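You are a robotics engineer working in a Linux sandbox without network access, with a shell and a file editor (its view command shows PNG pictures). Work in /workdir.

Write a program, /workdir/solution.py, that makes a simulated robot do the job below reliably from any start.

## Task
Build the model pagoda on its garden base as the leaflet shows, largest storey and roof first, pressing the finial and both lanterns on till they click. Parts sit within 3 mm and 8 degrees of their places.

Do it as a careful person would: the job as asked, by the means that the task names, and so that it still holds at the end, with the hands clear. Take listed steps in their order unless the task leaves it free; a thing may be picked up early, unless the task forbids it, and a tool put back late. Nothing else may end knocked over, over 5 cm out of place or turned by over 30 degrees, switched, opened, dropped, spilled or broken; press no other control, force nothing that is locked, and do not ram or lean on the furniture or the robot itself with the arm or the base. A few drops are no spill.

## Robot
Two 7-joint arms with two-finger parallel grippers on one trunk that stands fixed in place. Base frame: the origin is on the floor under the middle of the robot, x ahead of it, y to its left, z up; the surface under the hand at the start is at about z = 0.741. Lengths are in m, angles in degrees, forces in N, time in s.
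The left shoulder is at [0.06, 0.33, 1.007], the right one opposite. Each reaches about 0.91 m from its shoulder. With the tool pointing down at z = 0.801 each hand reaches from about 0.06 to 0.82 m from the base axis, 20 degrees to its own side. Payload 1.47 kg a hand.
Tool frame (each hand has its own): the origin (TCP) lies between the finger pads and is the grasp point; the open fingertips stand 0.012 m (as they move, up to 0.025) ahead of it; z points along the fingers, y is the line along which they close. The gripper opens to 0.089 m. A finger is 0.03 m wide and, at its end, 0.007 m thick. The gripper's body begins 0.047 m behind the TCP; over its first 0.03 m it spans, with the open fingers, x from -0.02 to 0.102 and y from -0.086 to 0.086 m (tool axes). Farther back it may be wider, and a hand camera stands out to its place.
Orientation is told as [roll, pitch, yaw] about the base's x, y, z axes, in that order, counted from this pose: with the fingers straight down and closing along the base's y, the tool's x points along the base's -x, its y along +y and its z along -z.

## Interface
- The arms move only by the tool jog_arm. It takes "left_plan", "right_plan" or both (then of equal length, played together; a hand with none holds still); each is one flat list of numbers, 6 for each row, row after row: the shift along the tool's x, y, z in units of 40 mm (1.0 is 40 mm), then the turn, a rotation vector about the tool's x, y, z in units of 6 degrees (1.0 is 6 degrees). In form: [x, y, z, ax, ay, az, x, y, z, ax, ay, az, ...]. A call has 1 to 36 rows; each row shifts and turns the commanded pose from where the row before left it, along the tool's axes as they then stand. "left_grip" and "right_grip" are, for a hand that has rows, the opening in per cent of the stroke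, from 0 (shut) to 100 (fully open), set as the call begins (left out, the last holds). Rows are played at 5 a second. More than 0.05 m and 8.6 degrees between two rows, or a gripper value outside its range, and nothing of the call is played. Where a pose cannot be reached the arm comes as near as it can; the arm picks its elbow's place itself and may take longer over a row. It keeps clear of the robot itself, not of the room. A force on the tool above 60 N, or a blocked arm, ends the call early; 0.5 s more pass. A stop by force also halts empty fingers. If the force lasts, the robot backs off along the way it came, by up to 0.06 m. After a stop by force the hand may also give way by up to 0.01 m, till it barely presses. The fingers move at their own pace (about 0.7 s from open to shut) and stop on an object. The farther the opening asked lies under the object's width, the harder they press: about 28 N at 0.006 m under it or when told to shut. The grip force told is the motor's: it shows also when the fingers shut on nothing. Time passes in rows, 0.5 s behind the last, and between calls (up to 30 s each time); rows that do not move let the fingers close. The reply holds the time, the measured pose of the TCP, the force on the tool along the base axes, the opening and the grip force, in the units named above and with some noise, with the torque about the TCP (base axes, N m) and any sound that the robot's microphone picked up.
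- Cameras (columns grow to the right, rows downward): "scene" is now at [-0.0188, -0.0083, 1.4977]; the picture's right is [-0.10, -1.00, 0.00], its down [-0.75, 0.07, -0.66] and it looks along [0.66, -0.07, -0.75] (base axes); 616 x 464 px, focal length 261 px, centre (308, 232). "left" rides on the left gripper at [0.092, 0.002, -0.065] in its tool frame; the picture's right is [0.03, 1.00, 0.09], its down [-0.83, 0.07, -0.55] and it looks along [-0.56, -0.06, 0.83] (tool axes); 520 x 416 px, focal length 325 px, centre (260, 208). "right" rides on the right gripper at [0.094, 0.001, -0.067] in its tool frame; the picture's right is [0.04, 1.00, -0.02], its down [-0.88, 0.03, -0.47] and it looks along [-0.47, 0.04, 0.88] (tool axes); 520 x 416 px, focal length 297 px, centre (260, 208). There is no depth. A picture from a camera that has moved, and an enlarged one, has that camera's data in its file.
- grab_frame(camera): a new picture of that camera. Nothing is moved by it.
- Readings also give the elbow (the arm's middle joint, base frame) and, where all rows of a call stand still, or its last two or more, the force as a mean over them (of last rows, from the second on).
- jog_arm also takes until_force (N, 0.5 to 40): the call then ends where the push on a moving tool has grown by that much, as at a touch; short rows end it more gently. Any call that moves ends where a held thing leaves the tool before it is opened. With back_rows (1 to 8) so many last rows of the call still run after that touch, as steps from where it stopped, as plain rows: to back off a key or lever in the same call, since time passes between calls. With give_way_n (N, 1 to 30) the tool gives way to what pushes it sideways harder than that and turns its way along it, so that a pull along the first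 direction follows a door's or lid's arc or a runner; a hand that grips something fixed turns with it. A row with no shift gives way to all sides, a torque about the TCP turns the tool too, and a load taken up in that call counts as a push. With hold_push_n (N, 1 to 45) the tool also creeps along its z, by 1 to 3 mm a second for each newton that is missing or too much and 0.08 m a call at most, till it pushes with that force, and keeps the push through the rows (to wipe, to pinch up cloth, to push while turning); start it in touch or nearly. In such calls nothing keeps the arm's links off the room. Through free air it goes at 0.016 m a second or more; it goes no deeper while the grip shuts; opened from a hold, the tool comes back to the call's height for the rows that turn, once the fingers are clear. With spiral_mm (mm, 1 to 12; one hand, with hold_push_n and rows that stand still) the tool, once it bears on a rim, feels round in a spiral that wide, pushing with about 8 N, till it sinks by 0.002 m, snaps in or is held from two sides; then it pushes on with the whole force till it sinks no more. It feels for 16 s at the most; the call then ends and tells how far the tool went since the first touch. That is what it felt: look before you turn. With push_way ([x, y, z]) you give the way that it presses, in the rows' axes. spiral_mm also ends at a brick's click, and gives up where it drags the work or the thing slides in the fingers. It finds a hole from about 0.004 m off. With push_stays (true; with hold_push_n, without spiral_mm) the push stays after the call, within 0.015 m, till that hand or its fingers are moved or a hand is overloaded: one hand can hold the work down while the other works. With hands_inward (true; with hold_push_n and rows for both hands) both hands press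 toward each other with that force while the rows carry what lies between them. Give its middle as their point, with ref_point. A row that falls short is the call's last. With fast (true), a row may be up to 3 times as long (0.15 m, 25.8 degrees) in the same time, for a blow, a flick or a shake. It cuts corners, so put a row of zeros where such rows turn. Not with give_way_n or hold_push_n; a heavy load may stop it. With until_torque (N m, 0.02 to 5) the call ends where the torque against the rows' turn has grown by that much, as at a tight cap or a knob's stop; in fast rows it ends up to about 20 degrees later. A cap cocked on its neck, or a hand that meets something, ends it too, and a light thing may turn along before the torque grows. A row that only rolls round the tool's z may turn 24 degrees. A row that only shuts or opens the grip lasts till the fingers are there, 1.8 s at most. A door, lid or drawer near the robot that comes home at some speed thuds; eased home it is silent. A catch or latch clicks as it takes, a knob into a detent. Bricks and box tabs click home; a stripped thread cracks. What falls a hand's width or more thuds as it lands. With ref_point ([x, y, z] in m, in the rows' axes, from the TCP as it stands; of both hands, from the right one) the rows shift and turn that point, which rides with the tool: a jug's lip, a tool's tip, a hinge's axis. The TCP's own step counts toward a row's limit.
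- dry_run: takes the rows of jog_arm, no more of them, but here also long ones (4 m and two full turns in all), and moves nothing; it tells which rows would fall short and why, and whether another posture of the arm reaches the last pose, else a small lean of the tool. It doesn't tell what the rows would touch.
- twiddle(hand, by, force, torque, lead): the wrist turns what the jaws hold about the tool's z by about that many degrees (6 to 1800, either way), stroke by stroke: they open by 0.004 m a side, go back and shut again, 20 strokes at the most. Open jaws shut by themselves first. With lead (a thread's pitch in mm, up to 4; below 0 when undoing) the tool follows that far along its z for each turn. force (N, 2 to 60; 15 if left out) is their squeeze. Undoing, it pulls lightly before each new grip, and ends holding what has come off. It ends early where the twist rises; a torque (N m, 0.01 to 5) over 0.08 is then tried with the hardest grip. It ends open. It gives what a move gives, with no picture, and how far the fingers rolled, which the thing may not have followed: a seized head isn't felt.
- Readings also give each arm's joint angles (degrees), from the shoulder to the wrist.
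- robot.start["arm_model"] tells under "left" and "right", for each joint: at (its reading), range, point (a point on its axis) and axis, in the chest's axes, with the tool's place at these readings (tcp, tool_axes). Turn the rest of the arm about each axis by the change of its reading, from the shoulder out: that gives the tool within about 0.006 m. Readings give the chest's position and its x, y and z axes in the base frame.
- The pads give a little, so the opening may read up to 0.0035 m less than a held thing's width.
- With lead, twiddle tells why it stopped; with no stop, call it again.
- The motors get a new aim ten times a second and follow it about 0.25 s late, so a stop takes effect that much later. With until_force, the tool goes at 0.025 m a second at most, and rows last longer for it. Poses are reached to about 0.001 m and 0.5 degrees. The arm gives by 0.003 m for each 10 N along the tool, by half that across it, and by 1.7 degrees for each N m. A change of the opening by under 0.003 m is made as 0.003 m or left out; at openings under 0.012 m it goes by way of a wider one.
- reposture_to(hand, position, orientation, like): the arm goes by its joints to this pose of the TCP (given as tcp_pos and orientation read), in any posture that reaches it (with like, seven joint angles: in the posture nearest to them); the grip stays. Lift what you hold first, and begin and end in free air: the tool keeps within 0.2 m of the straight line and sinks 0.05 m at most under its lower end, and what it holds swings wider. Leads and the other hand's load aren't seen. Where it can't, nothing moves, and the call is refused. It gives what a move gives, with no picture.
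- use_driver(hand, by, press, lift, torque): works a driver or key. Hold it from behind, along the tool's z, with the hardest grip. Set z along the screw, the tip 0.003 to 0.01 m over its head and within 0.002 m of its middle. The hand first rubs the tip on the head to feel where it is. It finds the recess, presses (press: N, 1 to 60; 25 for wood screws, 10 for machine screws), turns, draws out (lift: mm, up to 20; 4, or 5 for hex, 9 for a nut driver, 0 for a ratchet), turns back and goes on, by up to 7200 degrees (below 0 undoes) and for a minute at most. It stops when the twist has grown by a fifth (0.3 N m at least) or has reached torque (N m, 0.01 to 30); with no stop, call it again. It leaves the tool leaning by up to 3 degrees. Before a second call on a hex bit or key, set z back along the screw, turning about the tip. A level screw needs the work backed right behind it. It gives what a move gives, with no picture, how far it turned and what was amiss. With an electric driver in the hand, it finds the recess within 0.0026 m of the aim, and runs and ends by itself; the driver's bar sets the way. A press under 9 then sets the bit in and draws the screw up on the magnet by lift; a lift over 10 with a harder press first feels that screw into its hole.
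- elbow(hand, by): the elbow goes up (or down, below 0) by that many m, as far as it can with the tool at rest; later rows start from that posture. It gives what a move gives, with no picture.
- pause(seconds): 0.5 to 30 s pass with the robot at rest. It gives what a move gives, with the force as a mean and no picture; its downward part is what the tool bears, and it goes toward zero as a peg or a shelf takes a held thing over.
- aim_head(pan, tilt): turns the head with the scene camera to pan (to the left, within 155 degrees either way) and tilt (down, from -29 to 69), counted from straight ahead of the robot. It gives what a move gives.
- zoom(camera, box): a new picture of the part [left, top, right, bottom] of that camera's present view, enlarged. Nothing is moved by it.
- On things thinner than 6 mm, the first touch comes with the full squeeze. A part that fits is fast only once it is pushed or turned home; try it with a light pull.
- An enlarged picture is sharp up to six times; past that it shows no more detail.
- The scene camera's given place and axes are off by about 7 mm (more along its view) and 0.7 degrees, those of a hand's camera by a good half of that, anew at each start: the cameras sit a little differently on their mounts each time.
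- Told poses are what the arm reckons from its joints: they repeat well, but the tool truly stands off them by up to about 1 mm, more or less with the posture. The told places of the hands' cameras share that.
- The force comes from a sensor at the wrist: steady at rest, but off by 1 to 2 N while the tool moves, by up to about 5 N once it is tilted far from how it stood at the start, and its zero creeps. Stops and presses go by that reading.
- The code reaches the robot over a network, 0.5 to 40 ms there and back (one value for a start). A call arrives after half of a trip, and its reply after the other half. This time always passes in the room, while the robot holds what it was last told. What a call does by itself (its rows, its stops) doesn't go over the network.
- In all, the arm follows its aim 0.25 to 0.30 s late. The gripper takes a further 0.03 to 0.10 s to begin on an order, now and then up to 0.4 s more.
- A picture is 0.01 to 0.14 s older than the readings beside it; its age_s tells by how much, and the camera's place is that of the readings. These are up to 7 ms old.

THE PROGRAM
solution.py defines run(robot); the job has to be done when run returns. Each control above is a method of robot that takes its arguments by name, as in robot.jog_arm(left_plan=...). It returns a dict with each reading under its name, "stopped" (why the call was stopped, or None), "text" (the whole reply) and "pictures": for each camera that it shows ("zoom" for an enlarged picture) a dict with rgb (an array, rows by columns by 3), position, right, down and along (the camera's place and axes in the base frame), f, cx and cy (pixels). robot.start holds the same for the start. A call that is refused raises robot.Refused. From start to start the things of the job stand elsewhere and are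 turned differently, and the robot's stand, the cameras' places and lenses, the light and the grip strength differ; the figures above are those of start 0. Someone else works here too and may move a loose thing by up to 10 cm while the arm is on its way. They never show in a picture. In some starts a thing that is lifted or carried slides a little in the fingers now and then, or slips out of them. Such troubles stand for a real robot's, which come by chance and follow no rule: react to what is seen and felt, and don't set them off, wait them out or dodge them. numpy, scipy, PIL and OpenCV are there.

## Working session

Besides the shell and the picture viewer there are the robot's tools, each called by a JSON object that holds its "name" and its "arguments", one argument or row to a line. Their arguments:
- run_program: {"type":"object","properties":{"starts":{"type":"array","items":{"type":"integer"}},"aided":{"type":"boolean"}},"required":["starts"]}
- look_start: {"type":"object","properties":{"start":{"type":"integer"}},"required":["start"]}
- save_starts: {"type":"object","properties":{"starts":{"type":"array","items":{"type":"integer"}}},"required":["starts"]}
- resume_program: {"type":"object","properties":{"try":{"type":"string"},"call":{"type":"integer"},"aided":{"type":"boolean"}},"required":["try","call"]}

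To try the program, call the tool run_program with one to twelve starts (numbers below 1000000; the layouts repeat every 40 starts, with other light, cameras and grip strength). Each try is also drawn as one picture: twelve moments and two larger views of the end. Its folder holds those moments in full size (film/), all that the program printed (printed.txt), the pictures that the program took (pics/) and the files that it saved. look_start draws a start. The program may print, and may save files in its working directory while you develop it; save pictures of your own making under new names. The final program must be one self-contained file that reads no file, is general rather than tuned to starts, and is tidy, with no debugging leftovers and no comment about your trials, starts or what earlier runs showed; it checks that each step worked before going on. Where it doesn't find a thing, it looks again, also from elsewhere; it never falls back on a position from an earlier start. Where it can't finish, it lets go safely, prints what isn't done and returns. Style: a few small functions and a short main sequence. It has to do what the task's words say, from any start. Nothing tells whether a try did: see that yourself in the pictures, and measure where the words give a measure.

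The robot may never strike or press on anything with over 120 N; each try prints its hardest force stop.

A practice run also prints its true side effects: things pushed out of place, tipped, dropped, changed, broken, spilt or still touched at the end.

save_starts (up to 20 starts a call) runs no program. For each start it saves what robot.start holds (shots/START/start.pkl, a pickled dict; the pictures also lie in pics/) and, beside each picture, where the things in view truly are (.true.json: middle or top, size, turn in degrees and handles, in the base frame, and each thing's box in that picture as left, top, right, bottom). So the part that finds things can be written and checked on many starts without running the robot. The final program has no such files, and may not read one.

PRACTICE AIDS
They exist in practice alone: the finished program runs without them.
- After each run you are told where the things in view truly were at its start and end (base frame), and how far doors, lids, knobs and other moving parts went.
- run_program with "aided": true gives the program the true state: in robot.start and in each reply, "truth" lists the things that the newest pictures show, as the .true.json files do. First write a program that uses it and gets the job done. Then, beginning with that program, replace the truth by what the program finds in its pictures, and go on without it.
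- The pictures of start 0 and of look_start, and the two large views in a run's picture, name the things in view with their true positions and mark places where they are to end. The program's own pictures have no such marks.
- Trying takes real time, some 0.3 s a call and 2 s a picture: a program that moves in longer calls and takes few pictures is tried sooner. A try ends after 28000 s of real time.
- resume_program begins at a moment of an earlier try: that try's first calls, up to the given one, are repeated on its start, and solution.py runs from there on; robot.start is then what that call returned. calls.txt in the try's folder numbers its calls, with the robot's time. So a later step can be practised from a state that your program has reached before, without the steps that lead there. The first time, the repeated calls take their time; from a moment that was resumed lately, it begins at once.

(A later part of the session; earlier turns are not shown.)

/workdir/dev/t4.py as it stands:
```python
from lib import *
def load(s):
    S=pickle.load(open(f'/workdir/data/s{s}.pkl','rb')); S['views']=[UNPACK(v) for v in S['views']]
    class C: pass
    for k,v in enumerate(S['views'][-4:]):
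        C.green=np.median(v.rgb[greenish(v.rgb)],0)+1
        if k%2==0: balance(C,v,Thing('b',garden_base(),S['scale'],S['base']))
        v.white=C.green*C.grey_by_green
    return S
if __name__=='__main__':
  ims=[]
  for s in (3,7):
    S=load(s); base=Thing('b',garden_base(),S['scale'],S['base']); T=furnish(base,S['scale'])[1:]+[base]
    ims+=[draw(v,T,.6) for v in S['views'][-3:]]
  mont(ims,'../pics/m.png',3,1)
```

View /workdir/pics/m.png

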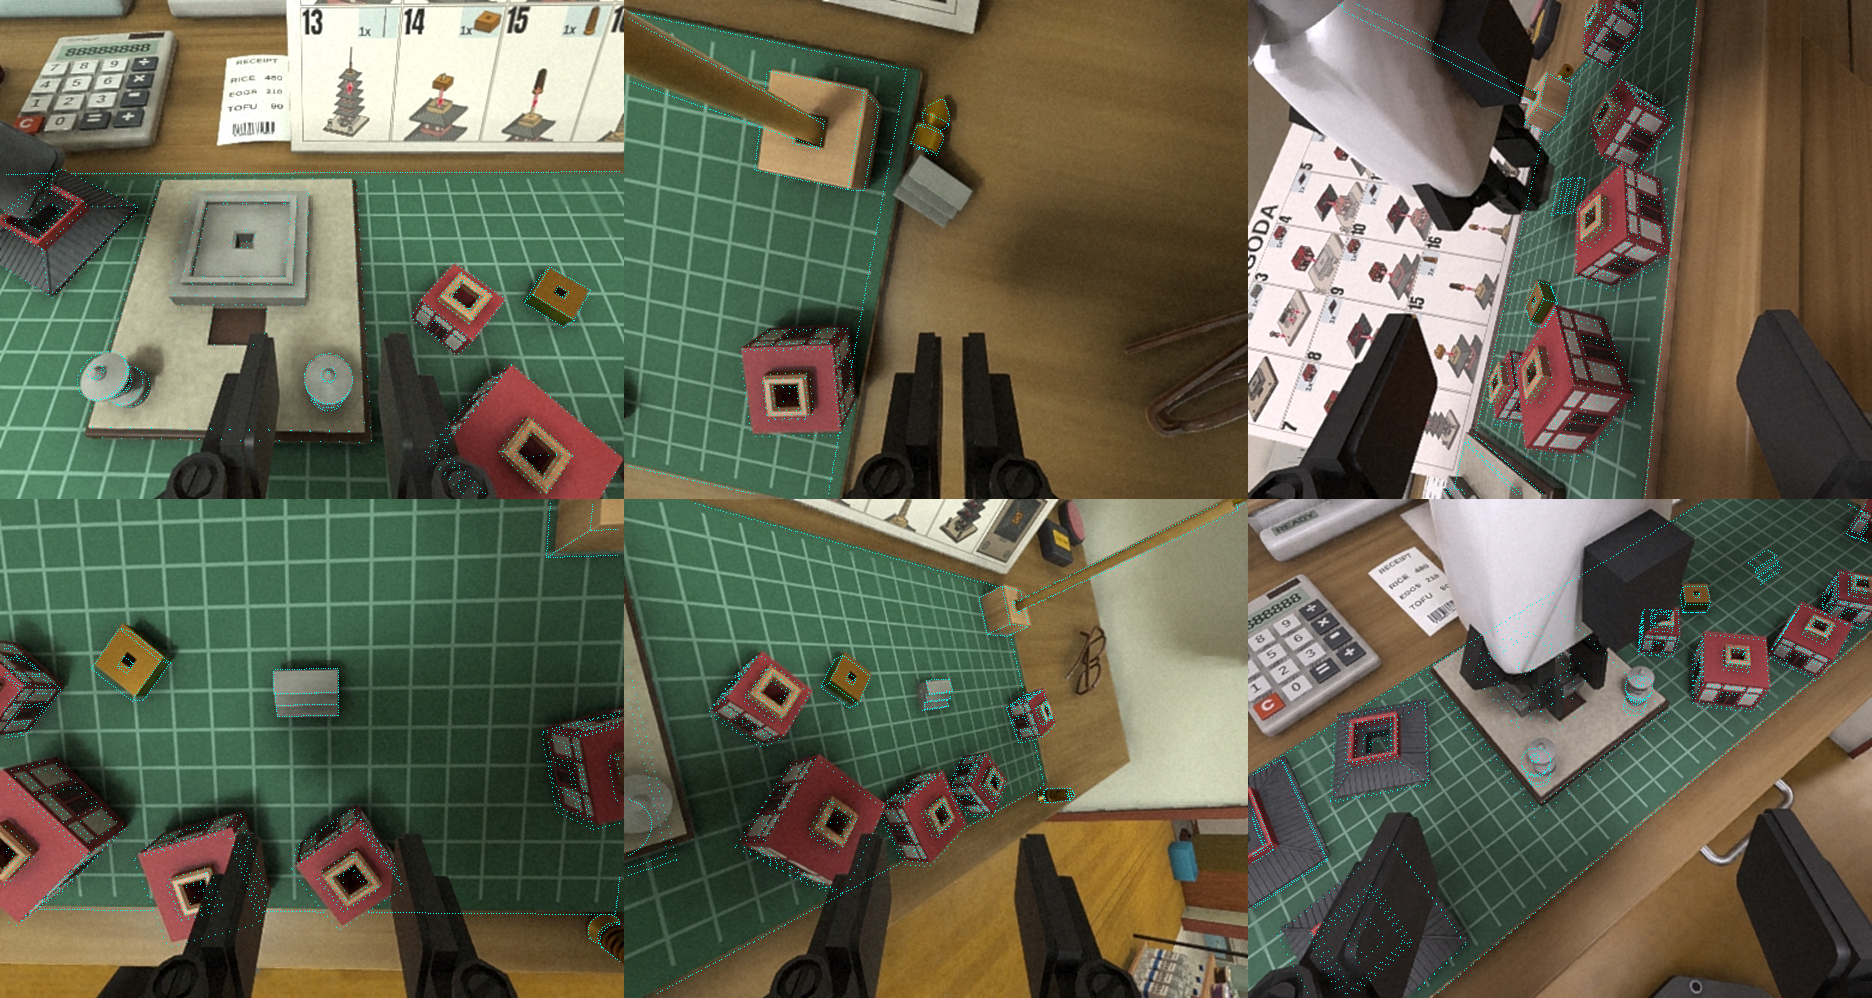

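```bash
cd /workdir; f=$(ls shots/9/pics/*scene.true.json); head -c 700 $f; echo; cat tab2.py | head -20; grep -n "def true_parts" -A14 dev/t6.py dev/t5.py | head -30
```

```text
{"time_s": 0.0, "things": [{"name": "pagoda storey", "centre": [0.493, -0.207, 0.776], "size": [0.05, 0.05, 0.039], "yaw": 42.0, "tilt": 0, "foot_top_z": [0.756, 0.795], "box": [339, 257, 360, 279]}, {"name": "pagoda roof", "centre": [0.629, 0.173, 0.766], "size": [0.1, 0.1, 0.02], "yaw": -4.0, "tilt": 0, "foot_top_z": [0.756, 0.776], "box": [222, 240, 251, 263]}, {"name": "pagoda storey", "centre": [0.47, -0.288, 0.772], "size": [0.045, 0.045, 0.032], "yaw": -165.0, "tilt": 0, "foot_top_z": [0.756, 0.788], "box": [364, 262, 384, 280]}, {"name": "pagoda roof", "centre": [0.508, 0.126, 0.766], "size": [0.092, 0.092, 0.02], "yaw": -87.0, "tilt": 0, "foot_top_z": [0.756, 0.776], "box": [236, 26
import json,sys,collections,numpy as np
def truth(s):
    th={}
    for c in ['scene','left','right']:
        for t in json.load(open(f'/workdir/shots/{s}/pics/000_{c}.true.json'))['things']:
            th[(t['name'],tuple(t['centre']))]=t
    return list(th.values())
if __name__=='__main__':
  D=collections.defaultdict(list)
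  for s in range(40):
    for t in truth(s): D[t['name']].append((s,t))
  for n,l in D.items():
    c=np.array([t['centre'] for s,t in l])
    print(n,len(l),c.min(0),c.max(0))
    print('   tilts',[(s,t['tilt']) for s,t in l if t['tilt']>0])
    print('   size',np.min([t['size'] for s,t in l],0),np.max([t['size'] for s,t in l],0))
  for s in range(40):
    T=truth(s)
    p=[t for t in T if t['name']=='heart pillar'][0]
    print(s,p['centre'],p['size'],p['foot_top_z'],[(t['name'][-6:],t['centre'][:2],t['tilt'],round((t['foot_top_z'][0]-p['foot_top_z'][0])*1000)) for t in T if t['name'] in ('spire finial','stone lantern','ringed spire')])
dev/t6.py:4:def true_parts(s,k):
dev/t6.py-5-    T=truth(s); K=kit(); out={}
dev/t6.py-6-    for t in T:
dev/t6.py-7-        n=t['name']; w=t.get('size',[0])[0]/k/2*1e3
dev/t6.py-8-        if 'storey' in n: n='storey %d'%(1+np.argmin(abs(np.array([24.95,22.55,20.2,17.85,15.45])-w)))
dev/t6.py-9-        elif 'roof' in n: n='roof %d'%(1+np.argmin(abs(np.array([49.7,45.8,42,38.1,34.3])-w)))
dev/t6.py-10-        elif 'lantern' in n: n='right lantern' if 'left lantern' in out else 'left lantern'
dev/t6.py-11-        else: n={'heart pillar':'pillar','stone stair':'stair','spire finial':'finial'}.get(n,n)
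dev/t6.py-12-        if n in K:
dev/t6.py-13-            p=Thing(n,K[n],k); p.pose=frame(t['centre'])@turn('z',t['yaw']+(90 if n=='stair' else 0))@frame(-p.middle); p.tilt=t['tilt']; out[n]=p
dev/t6.py-14-    return out
dev/t6.py-15-if __name__=='__main__':
dev/t6.py-16-  D=collections.defaultdict(list)
dev/t6.py-17-  for s in (7,38,9,10,23,36,29,31,2,18,3):
dev/t6.py-18-    S=load(s); V=S['views'][-4:]; P=true_parts(s,S['scale']); P['b']=Thing('b',garden_base(),S['scale'],S['base']); P['b'].tilt=0
```

```bash
cd /workdir && ls && wc -l src/*.py dev/*.py && cat src/a_geometry.py src/b_shapes.py
```

```text
bak
build.py
data
dev
ed.py
mk.py
mont.py
pics
runs
shots
solution.py
src
start0
tab.py
tab2.py
   160 src/a_geometry.py
   167 src/b_shapes.py
   187 src/c_vision.py
    99 src/c_vmatch.py
    91 src/d_kinematics.py
   222 src/e_robot.py
   139 src/f_setup.py
   123 src/g_survey.py
    76 src/h_look.py
   162 src/i_plan.py
   212 src/j_act.py
    44 dev/dbg.py
    16 dev/e1.py
    40 dev/e2.py
    37 dev/e3.py
    36 dev/e4.py
     8 dev/env.py
    34 dev/f1.py
    75 dev/f2.py
    27 dev/f3.py
    27 dev/f4.py
     8 dev/f5.py
    16 dev/k1.py
    28 dev/lib.py
    30 dev/m_exp.py
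    21 dev/m_main.py
    25 dev/m_shapes.py
     8 dev/m_survey.py
    19 dev/r2.py
    26 dev/refine.py
    48 dev/shape.py
     8 dev/show.py
    29 dev/t1.py
    18 dev/t10.py
    17 dev/t11.py
    22 dev/t2.py
     6 dev/t3.py
    15 dev/t4.py
    26 dev/t5.py
    30 dev/t6.py
    14 dev/t7.py
     7 dev/t8.py
    11 dev/t9.py
     7 dev/w1.py
     9 dev/w2.py
    15 dev/w3.py
    13 dev/w4.py
     4 dev/w5.py
    62 dev/xlib.py
  2524 total
import contextlib
import copy
import functools
import heapq
import itertools
from dataclasses import dataclass, replace

import cv2
import numpy as np
from scipy.spatial.transform import Rotation

MM = 0.001
UP = np.array([0.0, 0.0, 1.0])
HANDS = ("left", "right")
OPEN = 0.089


class Trouble(Exception):
    """A step did not work."""


# ---------------------------------------------------------------- poses (4 x 4 matrices)

def first(items):
    return items[0]


def unit(v):
    v = np.asarray(v, float)
    return v / np.maximum(np.linalg.norm(v, axis=-1, keepdims=True), 1e-12)


def frame(position=(0, 0, 0), axes=np.eye(3)):
    pose = np.eye(4)
    pose[:3, :3], pose[:3, 3] = axes, position
    return pose


def shift(x=0.0, y=0.0, z=0.0):
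    return frame((x, y, z))


def turn(axis, degrees):
    i, j = {"x": (1, 2), "y": (2, 0), "z": (0, 1)}[axis]
    pose, angle = np.eye(4), np.radians(degrees)
    pose[i, i] = pose[j, j] = np.cos(angle)
    pose[j, i], pose[i, j] = np.sin(angle), -np.sin(angle)
    return pose


def twist(v):
    """The pose given by a shift and a rotation vector."""
    return frame(v[:3], Rotation.from_rotvec(v[3:6]).as_matrix())


def untwist(pose):
    return np.r_[pose[:3, 3], Rotation.from_matrix(pose[:3, :3]).as_rotvec()]


def inverse(pose):
    return frame(-pose[:3, :3].T @ pose[:3, 3], pose[:3, :3].T)


def apply(pose, points):
    return np.asarray(points, float) @ pose[:3, :3].T + pose[:3, 3]


def blend(a, b, share):
    return a @ twist(untwist(inverse(a) @ b) * share)


def apart(a, b):
    """Distance and angle between two poses."""
    v = untwist(inverse(a) @ b)
    return np.linalg.norm(v[:3]), np.degrees(np.linalg.norm(v[3:]))


def angle(a, b):
    return np.degrees(np.arccos(np.clip(unit(a) @ unit(b), -1, 1)))


def bearing(v):
    return np.degrees(np.arctan2(v[1], v[0]))


def level(pose):
    return frame(pose[:3, 3]) @ turn("z", bearing(pose[:3, 0]))


def wrap(degrees, period=360.0):
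    return (degrees + period / 2) % period - period / 2


# ---------------------------------------------------------------- meshes for seeing, boxes for keeping clear

class Mesh:
    """Coloured quadrilaterals with the edges between them; 'plain' faces only hide things."""

    def __init__(self, pieces, mm):
        points, faces, self.colours, lined = [], [], [], []
        for piece_points, piece_faces, colours, plain in pieces:
            faces += [[i + len(points) for i in face] for face in piece_faces]
            points += list(piece_points)
            self.colours += colours
            lined += [not plain] * len(piece_faces)
        self.points, self.faces = np.array(points, float) * mm, np.array(faces)
        self.colours = np.array(self.colours)
        corners = self.points[self.faces]
        self.normals = unit(np.cross(corners[:, 2] - corners[:, 0], corners[:, 3] - corners[:, 1]))
        shared = {}
        for k in np.flatnonzero(lined):
            for i, j in zip(faces[k], np.roll(faces[k], 1)):
                if np.abs(self.points[i] - self.points[j]).max() > 1e-7:
                    shared.setdefault((min(i, j), max(i, j)), []).append(k)
        self.edges = np.array(list(shared)).reshape(-1, 2).astype(int)
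        self.sides = np.array([(k[0], k[-1]) for k in shared.values()]).reshape(-1, 2).astype(int)
        a, b = self.sides.T
        self.border = a == b
        self.sharp = ((self.normals[a] * self.normals[b]).sum(1) < 0.8) | (self.colours[a] != self.colours[b])
        self.low, self.high = self.points.min(0), self.points.max(0)


def lathe(profile, colours, sides=4, at=(0, 0), stretch=0.0):
    """Sweeps (radius, height) pairs round a square or a circle, which may be stretched along x."""
    phase = (np.arange(sides) + 0.5) * 2 * np.pi / sides
    ring = np.c_[np.cos(phase), np.sin(phase)] * (2 ** 0.5 if sides == 4 else 1.002)
    points = [(at[0] + r * x + stretch * np.sign(x), at[1] + r * y, z) for r, z in profile for x, y in ring]
    faces = [[k * sides + i, k * sides + (i + 1) % sides, (k + 1) * sides + (i + 1) % sides, (k + 1) * sides + i]
             for k in range(len(profile) - 1) for i in range(sides)]
    return points, faces, list(np.repeat(np.broadcast_to(colours, len(profile) - 1), sides)), False


def patch(corners, colour, plain=False):
    return corners, [[0, 1, 2, 3]], [colour], plain


def box(x, y, z):
    """A box between these limits (mm; one number means either way), as the map from a cube."""
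    limits = np.array([(-v, v) if np.isscalar(v) else sorted(v) for v in (x, y, z)]) * MM
    return frame(limits.mean(1), np.diag(np.ptp(limits, axis=1) / 2))


def box_faces(boxes):
    points, faces = lathe([(1, -1), (1, 1)], "any")[:2]
    cube = np.array(points)[faces + [[3, 2, 1, 0], [4, 5, 6, 7]]]
    return np.concatenate([apply(one, cube) for one in boxes])


def clearances(moving, fixed, most=20 * MM):
    """For each set of moving boxes and each fixed box, the gap between them (below 0: they overlap)."""
    offsets = moving[:, :, None, :3, 3] - fixed[:, :3, 3]
    spans = np.abs(moving[..., :3, :3]).sum(-1)[:, :, None] + np.abs(fixed[:, :3, :3]).sum(-1)
    k, a, b = np.nonzero((np.abs(offsets) - spans < most).all(-1))
    edges = np.concatenate([moving[k, a, :3, :3], fixed[b, :3, :3]], 2)
    ways = unit(edges.transpose(0, 2, 1))
    ways = np.concatenate([ways, unit(np.cross(ways[:, :3, None], ways[:, None, 3:]).reshape(-1, 9, 3) + 1e-9)], 1)
    gaps = np.abs(ways @ offsets[k, a, b, :, None])[..., 0] - np.abs(ways @ edges).sum(2)
    result = np.full((len(moving), len(fixed)), most)
    np.minimum.at(result, (k, b), gaps.max(1))
    return result
# ---------------------------------------------------------------- the kit (mm at nominal size, from each foot up)

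ROUND = 30


@dataclass
class Shape:
    pieces: list
    boxes: list
    colour: str = "any"
    period: int = 360      # it looks the same after a turn by so many degrees
    bands: tuple = ()      # where it can be gripped: (width, length, lowest, highest[, frame])
    seat: float = 0.0      # the height at which it bears the next part
    entry: float = 0.0     # how far above the seat that part first meets it
    leans: tuple = (0,)    # how far its axis leans in each way that it can rest


def tiers(*steps):
    """Stacked square boxes, each given by its half width and its top."""
    return [box(half, half, (low, high)) for (half, high), (_, low) in zip(steps, ((0, 0),) + steps)]


def by_the_ends(length):
    return length, 12, -6, 6, shift(z=length / 2 * MM) @ turn("x", 90)


def storey(half, height):
    top = height + 5.85
    walls = lathe([(5.25, 0), (half - 0.8, 0), (half, 0.8), (half, height), (9.35, height), (9.35, top - 1.2),
                   (8.15, top), (6.45, top), (5.25, top - 1.2), (5.25, 0)], ["orange"] * 4 + ["wood"] * 4 + ["any"])
    columns, rows = ((-0.843, -0.414), (-0.3, 0.3), (0.414, 0.843)), ((0.752, 0.928), (0.194, 0.667), (0.119, 0.66))
    panels = [(*columns[k], *rows[0], "white") for k in range(3)] + [(*columns[k], *rows[1], "white") for k in (0, 2)]
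    painted = [patch(apply(turn("z", side), np.array([(1, a, c), (1, b, c), (1, b, d), (1, a, d)])
                           * (half + 0.08, half, height)), colour)
               for a, b, c, d, colour in panels + [(*columns[1], *rows[2], "any")] for side in range(0, 360, 90)]
    return Shape([walls, *painted], tiers((half, height), (9.35, top)), "orange", 90,
                 ((2 * half, 2 * half, 0, height),), height, 5.9, (0, 90))


def roof(eave, held, colour):
    rim, inner = held + 3.5, held + 0.45
    profile = [(9.7, 0), (eave - 0.3, 0), (eave, 3.2), (rim, 13.65), (rim, 20.15), (inner + 1.2, 20.15), (inner, 18.9),
               (inner, 11.5), (9.7, 11.5), (9.7, 0)]
    colours = ["any", "any", "slate"] + [colour] * 4 + ["slate", "any"]
    return Shape([lathe(profile, colours)], tiers((eave, 8.5), ((eave + rim) / 2, 13.3), (rim, 20.15)), "slate", 90,
                 ((2 * rim, 2 * rim, 13.6, 20.15),), 11.5, 8.65)


def stair():
    side = [(10.56, 0.8), (-10.56, 0.8), (-10.56, 5.7), (-5.25, 5.7), (-5.25, 9.6), (0, 9.6), (0, 13.4), (10.56, 13.4)]
    steps = ([(x, y, z) for x, z in side for y in (-14.4, 14.4)],
             [[i + 1, i, (i + 2) % 16, (i + 3) % 16] for i in range(0, 16, 2)], ["stone"] * 8, False)
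    flanks = [patch([(a, 14.4 * s, 0), (b, 14.4 * s, 0), (b, 14.4 * s, z), (a, 14.4 * s, z)][::-s], "stone", True)
              for s in (-1, 1) for (a, z), (b, _) in zip(side[2::2], side[3::2])]
    return Shape([steps, *flanks], [box(10.6, 14.4, (0, 13.4))], "stone", 360, ((28.8, 16, 0, 11), (21.1, 28, 1, 5.7, turn("z", 90))))


def lantern():
    profile = [(3.1, 0), (8.65, 0), (8.65, 7.7), (4.3, 9.6), (4.3, 16.3), (7.7, 18.25), (7.7, 20.2), (5.8, 20.2),
               (5.8, 26.85), (10.1, 26.85), (10.1, 28.35), (2.9, 32.65), (2.9, 34.55), (0.55, 37.5), (0, 37.5)]
    return Shape([lathe(profile, ["stone"] * 7 + ["any"] + ["stone"] * 6, 20)], tiers((9.2, 31), (3, 37.5)),
                 "stone", ROUND, ((20.2, 8, 22, 34), (17.3, 8, 0, 8), by_the_ends(37.5)), leans=(0, 86))


def block():
    profile = [(4, 0), (10.75, 0), (11.52, 0.8), (11.52, 11.55), (2.8, 11.55), (2.8, 1.1), (4, 0)]
    return Shape([lathe(profile, "gold")], tiers((11.52, 11.55)), "gold", 90, ((23.05, 23, 0, 11.5),), 11.55)


def ringed_spire():
    profile = [(2.8, 0), (8.65, 0), (8.65, 1.9), (4.5, 5.75), (4.5, 8), (7.85, 8), (7.85, 9.45), (6.3, 34.9),
               (6.3, 36.3), (4.5, 36.3), (4.5, 38.4), (2.8, 38.4), (2.8, 0)]
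    colours = ["gold"] * 5 + ["any", "gold", "any"] + ["gold"] * 3 + ["any"]
    return Shape([lathe(profile, colours, 20)], tiers((8.65, 5), (7.4, 30), (6.2, 36.3), (4.5, 38.4)), "gold", ROUND,
                 ((14.4, 8, 8, 36), by_the_ends(38.4)), 38.4, leans=(0, 94))


def finial():
    profile = [(2.8, 0), (6.7, 0), (6.7, 8.65), (3.85, 10.55), (6.5, 14.4), (5.75, 18.25), (3.2, 21.2), (0.6, 24), (0, 24)]
    return Shape([lathe(profile, "gold", 20)], tiers((6.7, 20), (4, 24)), "gold", ROUND, ((13.4, 8, 0, 8.65), by_the_ends(24)),
                 leans=(0, 92))


def pillar():
    profile = [(0, 0), (4.8, 0), (4.8, 205), (2.2, 205), (2.2, 263), (0, 263)]
    return Shape([lathe(profile, ["wood"] * 3 + ["gold"] * 2, 20)], tiers((4.8, 205), (2.2, 263)), "gold", ROUND,
                 ((4.4, 8, 225, 263),))


def holder():
    return Shape([lathe([(19, 0), (19, 28), (5.6, 28), (5.6, 0)], "wood")], tiers((19, 28)), "wood", 90)


def garden_base():
    rounding = [(66.8 + 2.1 * np.cos(a), 8 + 2.1 * np.sin(a)) for a in np.radians([0, 30, 60, 90])]
    ground = lathe([(68.9, 1.5), *rounding, (65.25, 10.1), (65.25, 13.44), (0, 13.44)], ["any"] * 6 + ["gravel"],
                   at=(-21.1, 0), stretch=12.45)
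    plinth = lathe([(36.46, 13.44), (36.46, 24.96), (29.74, 24.96), (29.74, 26.9), (26.5, 26.9), (25.3, 25.7),
                    (25.3, 24.96), (6.5, 24.96), (5.24, 23.75), (5.24, 13.44)], ["stone"] * 8 + ["any"])
    pegs = [lathe([(2.82, 13.44), (2.82, 18.25), (1.8, 19.2), (0, 19.2)], "any", 16, (-81.5, y)) for y in (-48, 48)]
    recess = patch([(-58.65, -14.9, 13.5), (-36.5, -14.9, 13.5), (-36.5, 14.9, 13.5), (-58.65, 14.9, 13.5)], "any")
    boxes = [box((-102.5, 60.3), 69, (0, 13.44)), box(36.5, 36.5, (0, 25)), box(30, 30, (0, 26.9)),
             box((-85, -78), (45, 51), (0, 19.2)), box((-85, -78), (-51, -45), (0, 19.2))]
    return Shape([ground, plinth, *pegs, recess], boxes, "gravel", 360, (), 24.96, 2)


def cutting_mat():
    top = patch([(-114.3, -416, 0), (114.3, -416, 0), (114.3, 416, 0), (-114.3, 416, 0)], "any")
    return Shape([top], [box(114.5, 416.5, (-50, 0))])


def surroundings():
    """The desk, the leaflet and room for the desk's other things, counted from the garden base."""
    boxes = [box((-200, 460), 900, (-700, -7)), box((-460, -200), 900, (-700, -35)),
             shift(0.1035, 0, -0.007) @ turn("y", 26) @ box((0, 150), (-495, -15), (-20, 310)),
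             box((100, 190), (-60, 900), (-7, 22)), box((190, 460), 900, (-7, 150)), box((390, 460), 900, (0, 900)),
             box((-60, 190), (470, 900), (-7, 115)), box((-140, 190), (-900, -550), (-7, 40)),
             box((-460, 460), (-900, -780), (-700, 900)), box((-200, 460), (-900, -630), (220, 900))]
    return Shape([patch([(-200, -900, -7), (460, -900, -7), (460, 900, -7), (-200, 900, -7)], "any")], boxes)


def unexplored():
    """Room for the loose parts while none has been found."""
    return np.array([box(200, 550, (0, 55)), box((-10, 90), (-440, -330), (0, 290))])


def kit():
    """The parts in the leaflet's order."""
    halves, heights = (24.96, 22.56, 20.16, 17.76, 15.36, 11.52), (32.64, 25.92, 25.92, 25.92, 25.92)
    shapes = {"left lantern": lantern(), "right lantern": lantern(), "stair": stair()}
    for k in range(5):
        shapes[f"storey {k + 1}"] = storey(halves[k], heights[k])
        shapes[f"roof {k + 1}"] = roof(49.9 - 3.84 * k, halves[k + 1], "red" if k < 4 else "gold")
    return {**shapes, "pillar": pillar(), "spire block": block(), "ringed spire": ringed_spire(), "finial": finial()}


class Thing:
    """A shape at its true size, and where it is."""

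    def __init__(self, name, shape, scale=1.0, pose=None):
        self.name, self.shape, self.pose, self.mm = name, shape, pose, scale * MM
        self.mesh = Mesh(shape.pieces, self.mm)
        self.boxes = np.diag([scale, scale, scale, 1]) @ np.array(shape.boxes)
        self.middle = (self.mesh.low + self.mesh.high) / 2
        self.radius = np.linalg.norm(self.mesh.points - self.middle, axis=1).max()
        self.long = self.mesh.high[2] > 0.1

    def centre(self):
        return apply(self.pose, self.middle)

    def points(self):
        return apply(self.pose, self.mesh.points)

    def faces(self):
        return self.points()[self.mesh.faces]

    def top(self):
        return apply(self.pose, UP * self.mesh.high)

    def handle(self):
        """Centre and radius of the thing, or of its upper end if it is long."""
        return (self.top() - 0.035 * self.pose[:3, 2], 0.04) if self.long else (self.centre(), self.radius)

    def at(self, pose):
        twin = copy.copy(self)
        twin.pose = pose
        return twin
```

```bash
cd /workdir && cat src/j_act.py src/e_robot.py
```

```text
# ---------------------------------------------------------------- taking, fitting and letting go

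TOUCH = 3       # N


def opening(rig, part, tool, width):
    """How wide the fingers have room to open round a part."""
    gaps, fixed = np.array([7, 5, 3.5, 2.5]) * MM, rig.obstacles([part])
    costs = [min(crowding(tool[None], width, gap, fixed)[0], 99 + gap / MM) + MM / gap for gap in gaps]
    return width + 2 * gaps[np.argmin(costs)]


def backed_off(tool, distance):
    """The tool's pose after rising as steeply as it can with its fingers sliding along what lies between them."""
    return frame(unit(UP - tool[2, 1] * tool[:3, 1]) * distance) @ tool


def holding(move):
    return -3.5 * MM < move.arm.reading("width") - move.width < 1.5 * MM


def check_grip(move):
    if not holding(move):
        raise Trouble(f"the fingers do not hold the {move.part.name} as they should")


def approach(rig, move, width):
    """Brings the opened fingers down round the part, after a last look with the hand's own camera."""
    arm, part = move.arm, move.part
    arm.other.travel(arm.other.home)
    arm.grip(width)
    rise = part.points()[:, 2].max() - (part.pose @ move.tool)[2, 3] + 2 * HOVER
    arm.travel(backed_off(part.pose @ move.tool, rise))
    whole, (focus, radius) = arm.camera.whole(), part.handle()
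    views = [arm.camera.close_up(whole, focus, radius + 8 * MM)]
    score = settle(rig, part, views, (1.5, 1.5, 1, 0.1, 0.1, 0.3))
    DBG('  hover', score, part.pose, arm.pose)
    SNAP('hover', views, [part], rig)
    if score < FAINT:
        raise Trouble(f"the {part.name} is no longer where it was")
    tool = part.pose @ move.tool
    arm.follow([backed_off(tool, height) for height in np.r_[rise - 5 * MM:0:-2.5 * MM, 0]], until_force=TOUCH)
    DBG('  down', untwist(inverse(tool) @ arm.pose) * 1000)
    if apart(arm.pose, tool)[0] > 1.8 * MM:
        arm.slide(backed_off(arm.pose, rise), 5 * MM)
        raise Trouble(f"the fingers met something on their way to the {part.name}")


def take(rig, move):
    """Grips the part and lifts it."""
    arm, part = move.arm, move.part
    approach(rig, move, opening(rig, part, part.pose @ move.tool, move.width))
    arm.grip(max(0, move.width - 7 * MM))
    arm.load, arm.hold = part, inverse(arm.pose) @ part.pose
    DBG('  gripped', move.width * 1000, arm.reading("width") * 1000, arm.reading("grasp_force"), arm.reading("contact_force"))
    check_grip(move)
    arm.slide(shift(z=2 * HOVER) @ arm.pose, 5 * MM, until_force=4 * TOUCH)
    check_grip(move)


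def tool_at(move, height):
    """The tool's pose with the held part so far above its place."""
    return move.place.pose(height) @ inverse(move.arm.hold)


def height_of(move):
    return move.part.pose[2, 3] - move.place.pose()[2, 3]


def meeting(move):
    """Points round the mouth of a place and on the end of the part that goes to it."""
    part, mouth = move.part, move.place.pose(move.place.entry)
    end = part.mesh.points[part.mesh.points[:, 2] < 45 * MM]
    return np.r_[apply(shift(z=-8 * MM) @ mouth, end), apply(shift(z=max(0, height_of(move) - move.place.entry)) @ mouth, end)]


def watch(rig, move, points):
    """Looks at the part with both hands' cameras, and trues its pose against what it is to sit on."""
    arm, part, place = move.arm, move.part, move.place
    focus, radius = (points.min(0) + points.max(0)) / 2, np.ptp(points, axis=0).max() / 2 + 15 * MM
    wholes = [hand.camera.whole() for hand in rig.arms]
    views = [hand.camera.close_up(whole, focus, radius) for hand, whole in zip(rig.arms, wholes)]
    views += wholes if part.long else []
    pivot, spreads = (arm.pose, (2, 0.5, 2, 1.5, 4, 1.5)) if arm.load else (frame(part.centre()), (1.5, 1.5, 2, 3, 3, 3))
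    before = part.pose
    score = track(rig, part, views, pivot, spreads)
    near = [thing for thing in rig.built if np.linalg.norm(thing.centre() - focus) < 30 * MM + thing.radius]
    freedoms = [(thing, thing.pose, (0.4, 0.4, 0.15, 0.1, 0.1, 0.7)) for thing in near]
    freedoms += [(rig.base, rig.base.pose, (0.05, 0.05, 0.05, 0.01, 0.01, 0.02)), (part, pivot, spreads)]
    views = fit(freedoms, views, rig.things)
    if arm.load:
        arm.hold = inverse(arm.pose) @ part.pose
    DBG('  watch', score, 'off', untwist(inverse(place.pose(place.entry if arm.load else 0)) @ part.pose) * np.repeat([1000, 57.3], 3), 'moved', untwist(inverse(pivot) @ part.pose @ inverse(before) @ pivot) * np.repeat([1000, 57.3], 3))
    SNAP('watch', views, [f[0] for f in freedoms], rig)
    return score


def line_up(rig, move):
    """Brings the held part just over the mouth of its place, by sight."""
    arm, place = move.arm, move.place
    for _ in range(4):
        check_grip(move)
        if watch(rig, move, meeting(move)) < 0.7 * FAINT:
            raise Trouble(f"the {move.part.name} is not to be seen between the fingers")
        if np.all(np.less(apart(move.part.pose, place.pose(place.entry + 5 * MM)), (1.5 * MM, 1.5))):
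            return
        arm.slide(tool_at(move, place.entry + 17 * MM), 5 * MM, until_force=TOUCH)
        arm.slide(tool_at(move, place.entry + 5 * MM), 3 * MM, until_force=TOUCH)
    raise Trouble(f"the {move.part.name} cannot be lined up with its place")


def lower(move, height):
    """Lowers the held part to a height, or till it touches; slowly at the mouth and at the end."""
    heights = [height_of(move)]
    while heights[-1] > height:
        midway = min(abs(heights[-1] - move.place.entry), heights[-1] - height) > 6 * MM
        heights.append(max(height, heights[-1] - (3 if midway else 1.3) * MM))
    stopped = move.arm.follow([tool_at(move, h) for h in heights[1:]], until_force=TOUCH)
    DBG('  lower', bool(stopped), untwist(inverse(move.place.pose()) @ move.part.pose)[:3] * 1000, move.arm.reading("contact_force"))


def put(rig, move):
    """Carries the held part to its place and sets it in."""
    arm, part, place = move.arm, move.part, move.place
    arm.travel(tool_at(move, place.entry + HOVER))
    check_grip(move)
    sweep = np.concatenate([shift(z=rise) @ arm.boxes() for rise in np.linspace(-place.entry - HOVER, HOVER, 4)])
    vantage(arm.other, meeting(move), [part, place.support, place.guide],
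            [place.pose(place.entry)[:3, 3] - (arm.pose @ arm.mount)[:3, 3]], sweep)
    rig.clicked = False
    for _ in range(3):
        line_up(rig, move)
        lower(move, place.drop)
        if height_of(move) < place.drop + 1.3 * MM:
            return
        arm.slide(shift(z=place.entry + 8 * MM - height_of(move)) @ arm.pose, 5 * MM)
    raise Trouble(f"the {part.name} does not go in")


def let_go(rig, move):
    """Opens the fingers and draws them up and away."""
    arm, part = move.arm, move.part
    arm.load = None
    arm.grip(opening(rig, part, arm.pose, max(move.width, arm.reading("width"))))
    arm.slide(backed_off(arm.pose, part.points()[:, 2].max() - arm.pose[2, 3] + 1.5 * HOVER), 6 * MM)


def press(rig, part):
    """Presses straight down on a part's point, harder and harder, till it clicks."""
    move = plan_press(rig, part)
    arm, pushed, seen = move.arm, np.zeros(3), part.pose
    approach(rig, move, move.width)
    part.pose, straight, rest = seen, arm.pose[:3, 3], arm.reading("contact_force")
    while not rig.clicked and (force := arm.reading("contact_force") - rest)[2] < 43 and pushed[2] > -0.06:
        drift = straight - arm.pose[:3, 3]
        DBG('  press', drift * 1000, force)
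        if drift[2] > 10 * MM:
            break
        step = np.r_[(drift + 0.25 * MM * force)[:2], -2 * MM]
        arm.slide(frame(step) @ arm.aim)
        pushed += step
    arm.slide(frame(-pushed) @ arm.aim, 4 * MM)
    arm.slide(shift(z=HOVER) @ arm.pose, 4 * MM)
    if not rig.clicked:
        raise Trouble(f"the {part.name} does not click")


def seated(part, place):
    """Whether the part sits in its place."""
    off = inverse(place.pose()) @ part.pose
    turned = part.shape.period != ROUND and abs(wrap(bearing(off[:3, 0]), part.shape.period)) > 5
    return np.linalg.norm(apply(off, part.middle) - part.middle) < 2.2 * MM and angle(off[:3, 2], UP) < 3 and not turned


def carry_out(rig, move):
    """Makes a move, and looks how the part then lies."""
    DBG('move', move.part.name, move.arm.hand, move.cost, 'tool', move.tool, 'to', move.place.pose())
    take(rig, move)
    put(rig, move)
    let_go(rig, move)
    move.part.pose = shift(z=-height_of(move)) @ move.part.pose
    focus, radius = move.part.handle()
    if watch(rig, move, focus + np.array([[-0.8], [0.8]]) * radius) < FAINT:
        raise Trouble(f"the {move.part.name} did not stay where it was put")


def mount(rig, part, place):
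    """Gets one part to its place, trying anew after any mishap."""
    for _ in range(8):
        try:
            survey(rig)
            inspect(rig, part)
            if any(other.pose is None for other in rig.parts):
                continue
            if not seated(part, place):
                carry_out(rig, plan(rig, part, place))
            if seated(part, place):
                if place.clicks and not rig.clicked:
                    press(rig, part)
                return rig.built.append(part)
        except Trouble as trouble:
            DBG('TROUBLE', trouble)
            if any(arm.load for arm in rig.arms):
                raise
    raise Trouble(f"the {part.name} could not be fitted")


def run(robot):
    rig = Rig(robot)
    get_ready(rig)
    for part, place in places(rig).items():
        mount(rig, part, place)
# ---------------------------------------------------------------- the robot

def camera_pose(picture):
    axes = np.c_[picture["right"], picture["down"], picture["along"]]
    return frame(picture["position"], Rotation.from_matrix(axes).as_matrix())


class Rig:
    """The robot with its latest readings, and the things known to be round it."""

    def __init__(self, robot):
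        self.robot, self.readings, self.moved, self.clicked = robot, dict(robot.start), 0.0, False
        self.base = self.mat = self.holder = None
        self.things, self.parts, self.built = [], [], []
        self.arms = [Arm(self, hand) for hand in HANDS]
        self.head = Camera(self, "scene")

    def call(self, control, **arguments):
        try:
            reply = getattr(self.robot, control)(**arguments)
        except self.robot.Refused as refusal:
            raise Trouble(f"{control} was refused: {refusal}") from None
        self.readings.update(reply)
        heard = str(reply.get("heard"))
        self.clicked = (self.clicked or "snap" in heard or "click" in heard) and "pop" not in heard
        if control == "reposture_to":
            self.moved = reply["t"]
        for arm in self.arms:
            if arm.load:
                arm.load.pose = arm.pose @ arm.hold
        return reply

    def loose(self):
        return [part for part in self.parts if part.pose is not None and part not in self.built]

    def standing(self):
        return [self.base, self.holder, *self.built, *self.loose()]

    def obstacles(self, without=()):
        boxes = [thing.pose @ thing.boxes for thing in self.things if thing.pose is not None and thing not in without]
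        return np.concatenate(boxes if self.built or self.loose() else boxes + [self.base.pose @ unexplored()])


class Camera:
    def __init__(self, rig, name):
        self.rig, self.name, self.correction = rig, name, np.eye(4)
        self.green, self.grey_by_green = np.array([60, 100, 85]), np.array([2.0, 1.3, 1.45])
        self.first = rig.readings["pictures"][name]
        self.size = np.array(np.shape(self.first["rgb"])[1::-1])

    def view(self, picture):
        covers = box_faces(np.concatenate([arm.boxes() for arm in self.rig.arms]))
        return View(np.asarray(picture["rgb"], np.uint8), camera_pose(picture) @ self.correction, picture["f"],
                    np.array([picture["cx"], picture["cy"]]) - 0.5, self.green * self.grey_by_green, covers)

    def enlarged(self, whole, corner, size):
        """An enlarged picture, with its colours brought into line with the whole view's."""
        left, top, right, bottom = (int(v) for v in np.round(np.r_[corner, corner + size]))
        picture = self.rig.call("zoom", camera=self.name, box=[left, top, right, bottom])["pictures"]["zoom"]
        gain = (whole.rgb[top:bottom, left:right].mean((0, 1)) + 1) / (np.mean(picture["rgb"], (0, 1)) + 1)
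        return {**picture, "rgb": np.minimum(picture["rgb"] * gain, 255)}

    def whole(self):
        if self.rig.readings["t"] < self.rig.moved + 0.4:
            self.rig.call("pause", seconds=0.5)
        picture = self.rig.call("grab_frame", camera=self.name)["pictures"][self.name]
        rgb = np.asarray(picture["rgb"])[::4, ::4]
        if greenish(rgb).mean() > 0.03:
            self.green = np.median(rgb[greenish(rgb)], 0) + 1
        return self.view(picture)

    def doubled(self):
        """The whole view, put together from four enlarged quarters."""
        whole, half = self.whole(), self.size / 2
        rows = [[self.enlarged(whole, half * (u, v), half) for u in (0, 1)] for v in (0, 1)]
        return self.view({**rows[0][0], "rgb": np.vstack([np.hstack([p["rgb"] for p in row]) for row in rows])})

    def close_up(self, whole, point, radius):
        """An enlarged view of what the present whole view shows within a radius of the point."""
        size = self.size * np.clip(2.2 * radius / whole.pixel_size(point) / self.size[1], 1 / 6, 1)
        return self.view(self.enlarged(whole, np.clip(whole.project(point) - size / 2, 0, self.size - size), size))


class Arm:
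    def __init__(self, rig, hand):
        self.rig, self.hand, self.camera = rig, hand, Camera(rig, hand)
        chest = frame(rig.readings["chest position"], np.array(rig.readings["chest axes"]).T)
        self.kinematics = Kinematics(rig.readings["arm_model"][hand], chest)
        self.side = np.sign(self.kinematics.points[0, 1])
        self.home = frame(self.kinematics.points[0] + (0.3, 0.07 * self.side, 0.1)) @ attitude(0)
        self.home_posture = self.kinematics.solve([self.home])[0][0]
        self.mount = inverse(self.pose) @ camera_pose(self.camera.first)
        self.aim, self.load, self.hold = self.pose, None, None

    def reading(self, name):
        return np.array(self.rig.readings[f"{self.hand}_{name}"])

    @property
    def pose(self):
        axes = Rotation.from_euler("xyz", self.reading("orientation"), degrees=True).as_matrix()
        return frame(self.reading("tcp_pos"), axes) @ turn("y", 180)

    @property
    def other(self):
        return next(arm for arm in self.rig.arms if arm is not self)

    def outward(self, point):
        return bearing(point - self.kinematics.points[0])

    def carried_boxes(self):
        boxes = hand_boxes(self.reading("width"))
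        return np.concatenate([boxes, self.hold @ self.load.boxes]) if self.load else boxes

    def boxes(self):
        links = self.kinematics.link_boxes([self.reading("joint angles")])[0][0]
        return np.concatenate([links, self.pose @ hand_boxes(self.reading("width"))])

    def gaps(self, postures, keep_off=()):
        """For each posture, the gap between each obstacle and the arm with its load; and the tool's pose."""
        links, tools = self.kinematics.link_boxes(postures)
        moving = np.concatenate([links, tools[:, None] @ self.carried_boxes()], 1)
        return np.c_[clearances(moving, self.rig.obstacles([self.load])),
                     clearances(moving, np.array([*self.other.boxes(), *keep_off]), 40 * MM) - 20 * MM], tools

    def effort(self, poses, fixed):
        """How awkward it is to reach each pose, with the other arm at home; infinite if it cannot be done."""
        postures, reached = self.kinematics.solve(poses)
        links, tools = self.kinematics.link_boxes(postures)
        parked = self.other.kinematics.link_boxes([self.other.home_posture])[0][0]
        reached &= clearances(links, fixed).min(1) > 15 * MM
        reached &= clearances(np.concatenate([links, tools[:, None] @ hand_boxes(0)[-4:]], 1),
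                              np.concatenate([parked, self.other.home @ hand_boxes(OPEN)]), 0.05).min(1) > 0.04
        return np.where(reached, self.kinematics.strain(postures), np.inf)

    def route(self, goal, posture):
        """Poses and postures by which the joints can go to the goal without coming near anything."""
        nodes = [(self.pose, self.reading("joint angles")), (goal, posture)]
        for pose, seed in nodes[:2]:
            exits = [shift(-back, 0, up) @ pose for back in (0, 0.1, 0.2) for up in (0.04, 0.1, 0.2, 0.3)]
            exits += [shift(0, aside, 0.1) @ pose for aside in (-0.12, 0.12)]
            nodes += [node[:2] for node in zip(exits, *self.kinematics.solve(exits, seed)) if node[2]]
        nodes.append((self.home, self.home_posture))
        end_gaps, ends = self.gaps([nodes[0][1], posture])

        def length(a, b):
            return apart(nodes[a][0], nodes[b][0])[0] + 0.003 * np.abs(nodes[a][1] - nodes[b][1]).max()

        def free(a, b):
            gaps, tools = self.gaps(np.linspace(nodes[a][1], nodes[b][1], 2 + int(length(a, b) / 0.012)))
            away = np.linalg.norm(tools[:, None, :2, 3] - ends[:, :2, 3], axis=2)[..., None]
            return (gaps >= np.minimum(15 * MM, (end_gaps - 1.5 * MM + 0.1 * away).min(1))).all()

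        queue, left = [(0.0, 0.0, [0])], set(range(len(nodes)))
        while queue:
            _, cost, path = heapq.heappop(queue)
            if path[-1] in left and (len(path) == 1 or free(*path[-2:])):
                if path[-1] == 1:
                    return [nodes[k] for k in path[1:]]
                left.remove(path[-1])
                for k in left:
                    onward = cost + length(path[-1], k) + 0.05
                    heapq.heappush(queue, (onward + length(k, 1), onward, path + [k]))
        raise Trouble(f"the {self.hand} arm finds no free way")

    def travel(self, goal):
        """Goes to a pose through free air."""
        postures, reached = self.kinematics.solve([goal])
        if not reached[0]:
            raise Trouble(f"the {self.hand} arm cannot reach there")
        if np.any(np.greater(apart(self.pose, goal), (2 * MM, 1))):
            for pose, posture in self.route(goal, postures[0]):
                self.reposture(pose, posture)

    def reposture(self, pose, posture):
        """Goes by the joints; if the robot refuses that, the tool is led along the same path."""
        angles = Rotation.from_matrix((pose @ turn("y", 180))[:3, :3]).as_euler("xyz", degrees=True)
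        try:
            stopped = self.rig.call("reposture_to", hand=self.hand, position=pose[:3, 3].tolist(),
                                    orientation=angles.tolist(), like=posture.tolist())["stopped"]
            self.note_aim(pose, stopped)
        except Trouble:
            DBG('refused', self.hand, pose, posture)
            now = self.reading("joint angles")
            path = list(self.kinematics.chain(np.linspace(now, posture, 3 + int(np.abs(posture - now).max() / 2.5)))[2])
            stopped = self.follow(path[1:-1] + [pose, pose])
        if np.any(np.greater(apart(self.pose, pose), (5 * MM, 2))):
            raise Trouble(f"the {self.hand} arm stopped on its way: {stopped}")

    def note_aim(self, goal, stopped):
        """Keeps track of the commanded pose, from which the next rows count."""
        self.aim = self.pose if stopped or apart(goal, self.pose)[0] > 2 * MM else blend(goal, self.pose, 0.4)

    def follow(self, poses, **options):
        """Leads the tool through these poses, one a row; tells why it was stopped, if it was."""
        for k in range(0, len(poses), 36):
            stretch = poses[k:k + 36]
            rows = np.array([untwist(inverse(a) @ b) for a, b in zip([self.aim] + stretch, stretch)])
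            options[f"{self.hand}_plan"] = (rows / np.repeat([40 * MM, np.radians(6)], 3)).ravel().tolist()
            stopped = self.rig.call("jog_arm", **options)["stopped"]
            self.note_aim(stretch[-1], stopped)
            if stopped:
                return stopped
        return None

    def slide(self, goal, step=20 * MM, rest=0, **options):
        """Goes straight to a pose in rows of this length, then rests for some rows."""
        distance, degrees = apart(self.aim, goal)
        count = int(np.ceil(max(distance / step, degrees / 4, 1)))
        return self.follow([blend(self.aim, goal, min(1, (k + 1) / count)) for k in range(count + rest)], **options)

    def grip(self, width):
        self.slide(self.aim, rest=1, **{f"{self.hand}_grip": float(np.clip(width / OPEN * 100, 0, 100))})

    def looking_at(self, point, tool, distance, below=0.0):
        """The pose with these tool axes from which the camera sees the point so far below its picture's middle."""
        return frame(point - apply(tool @ self.mount @ turn("x", -below), UP * distance)) @ tool

    def within_reach(self, poses, keep_off=()):
        """Those of the poses that the arm can take up with room to spare."""
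        postures, reached = self.kinematics.solve(poses)
        roomy = (self.gaps(postures, keep_off)[0].min(1) >= 15 * MM) & (self.kinematics.strain(postures) < 0.7)
        return [pose for pose, good in zip(poses, reached & roomy) if good]
```

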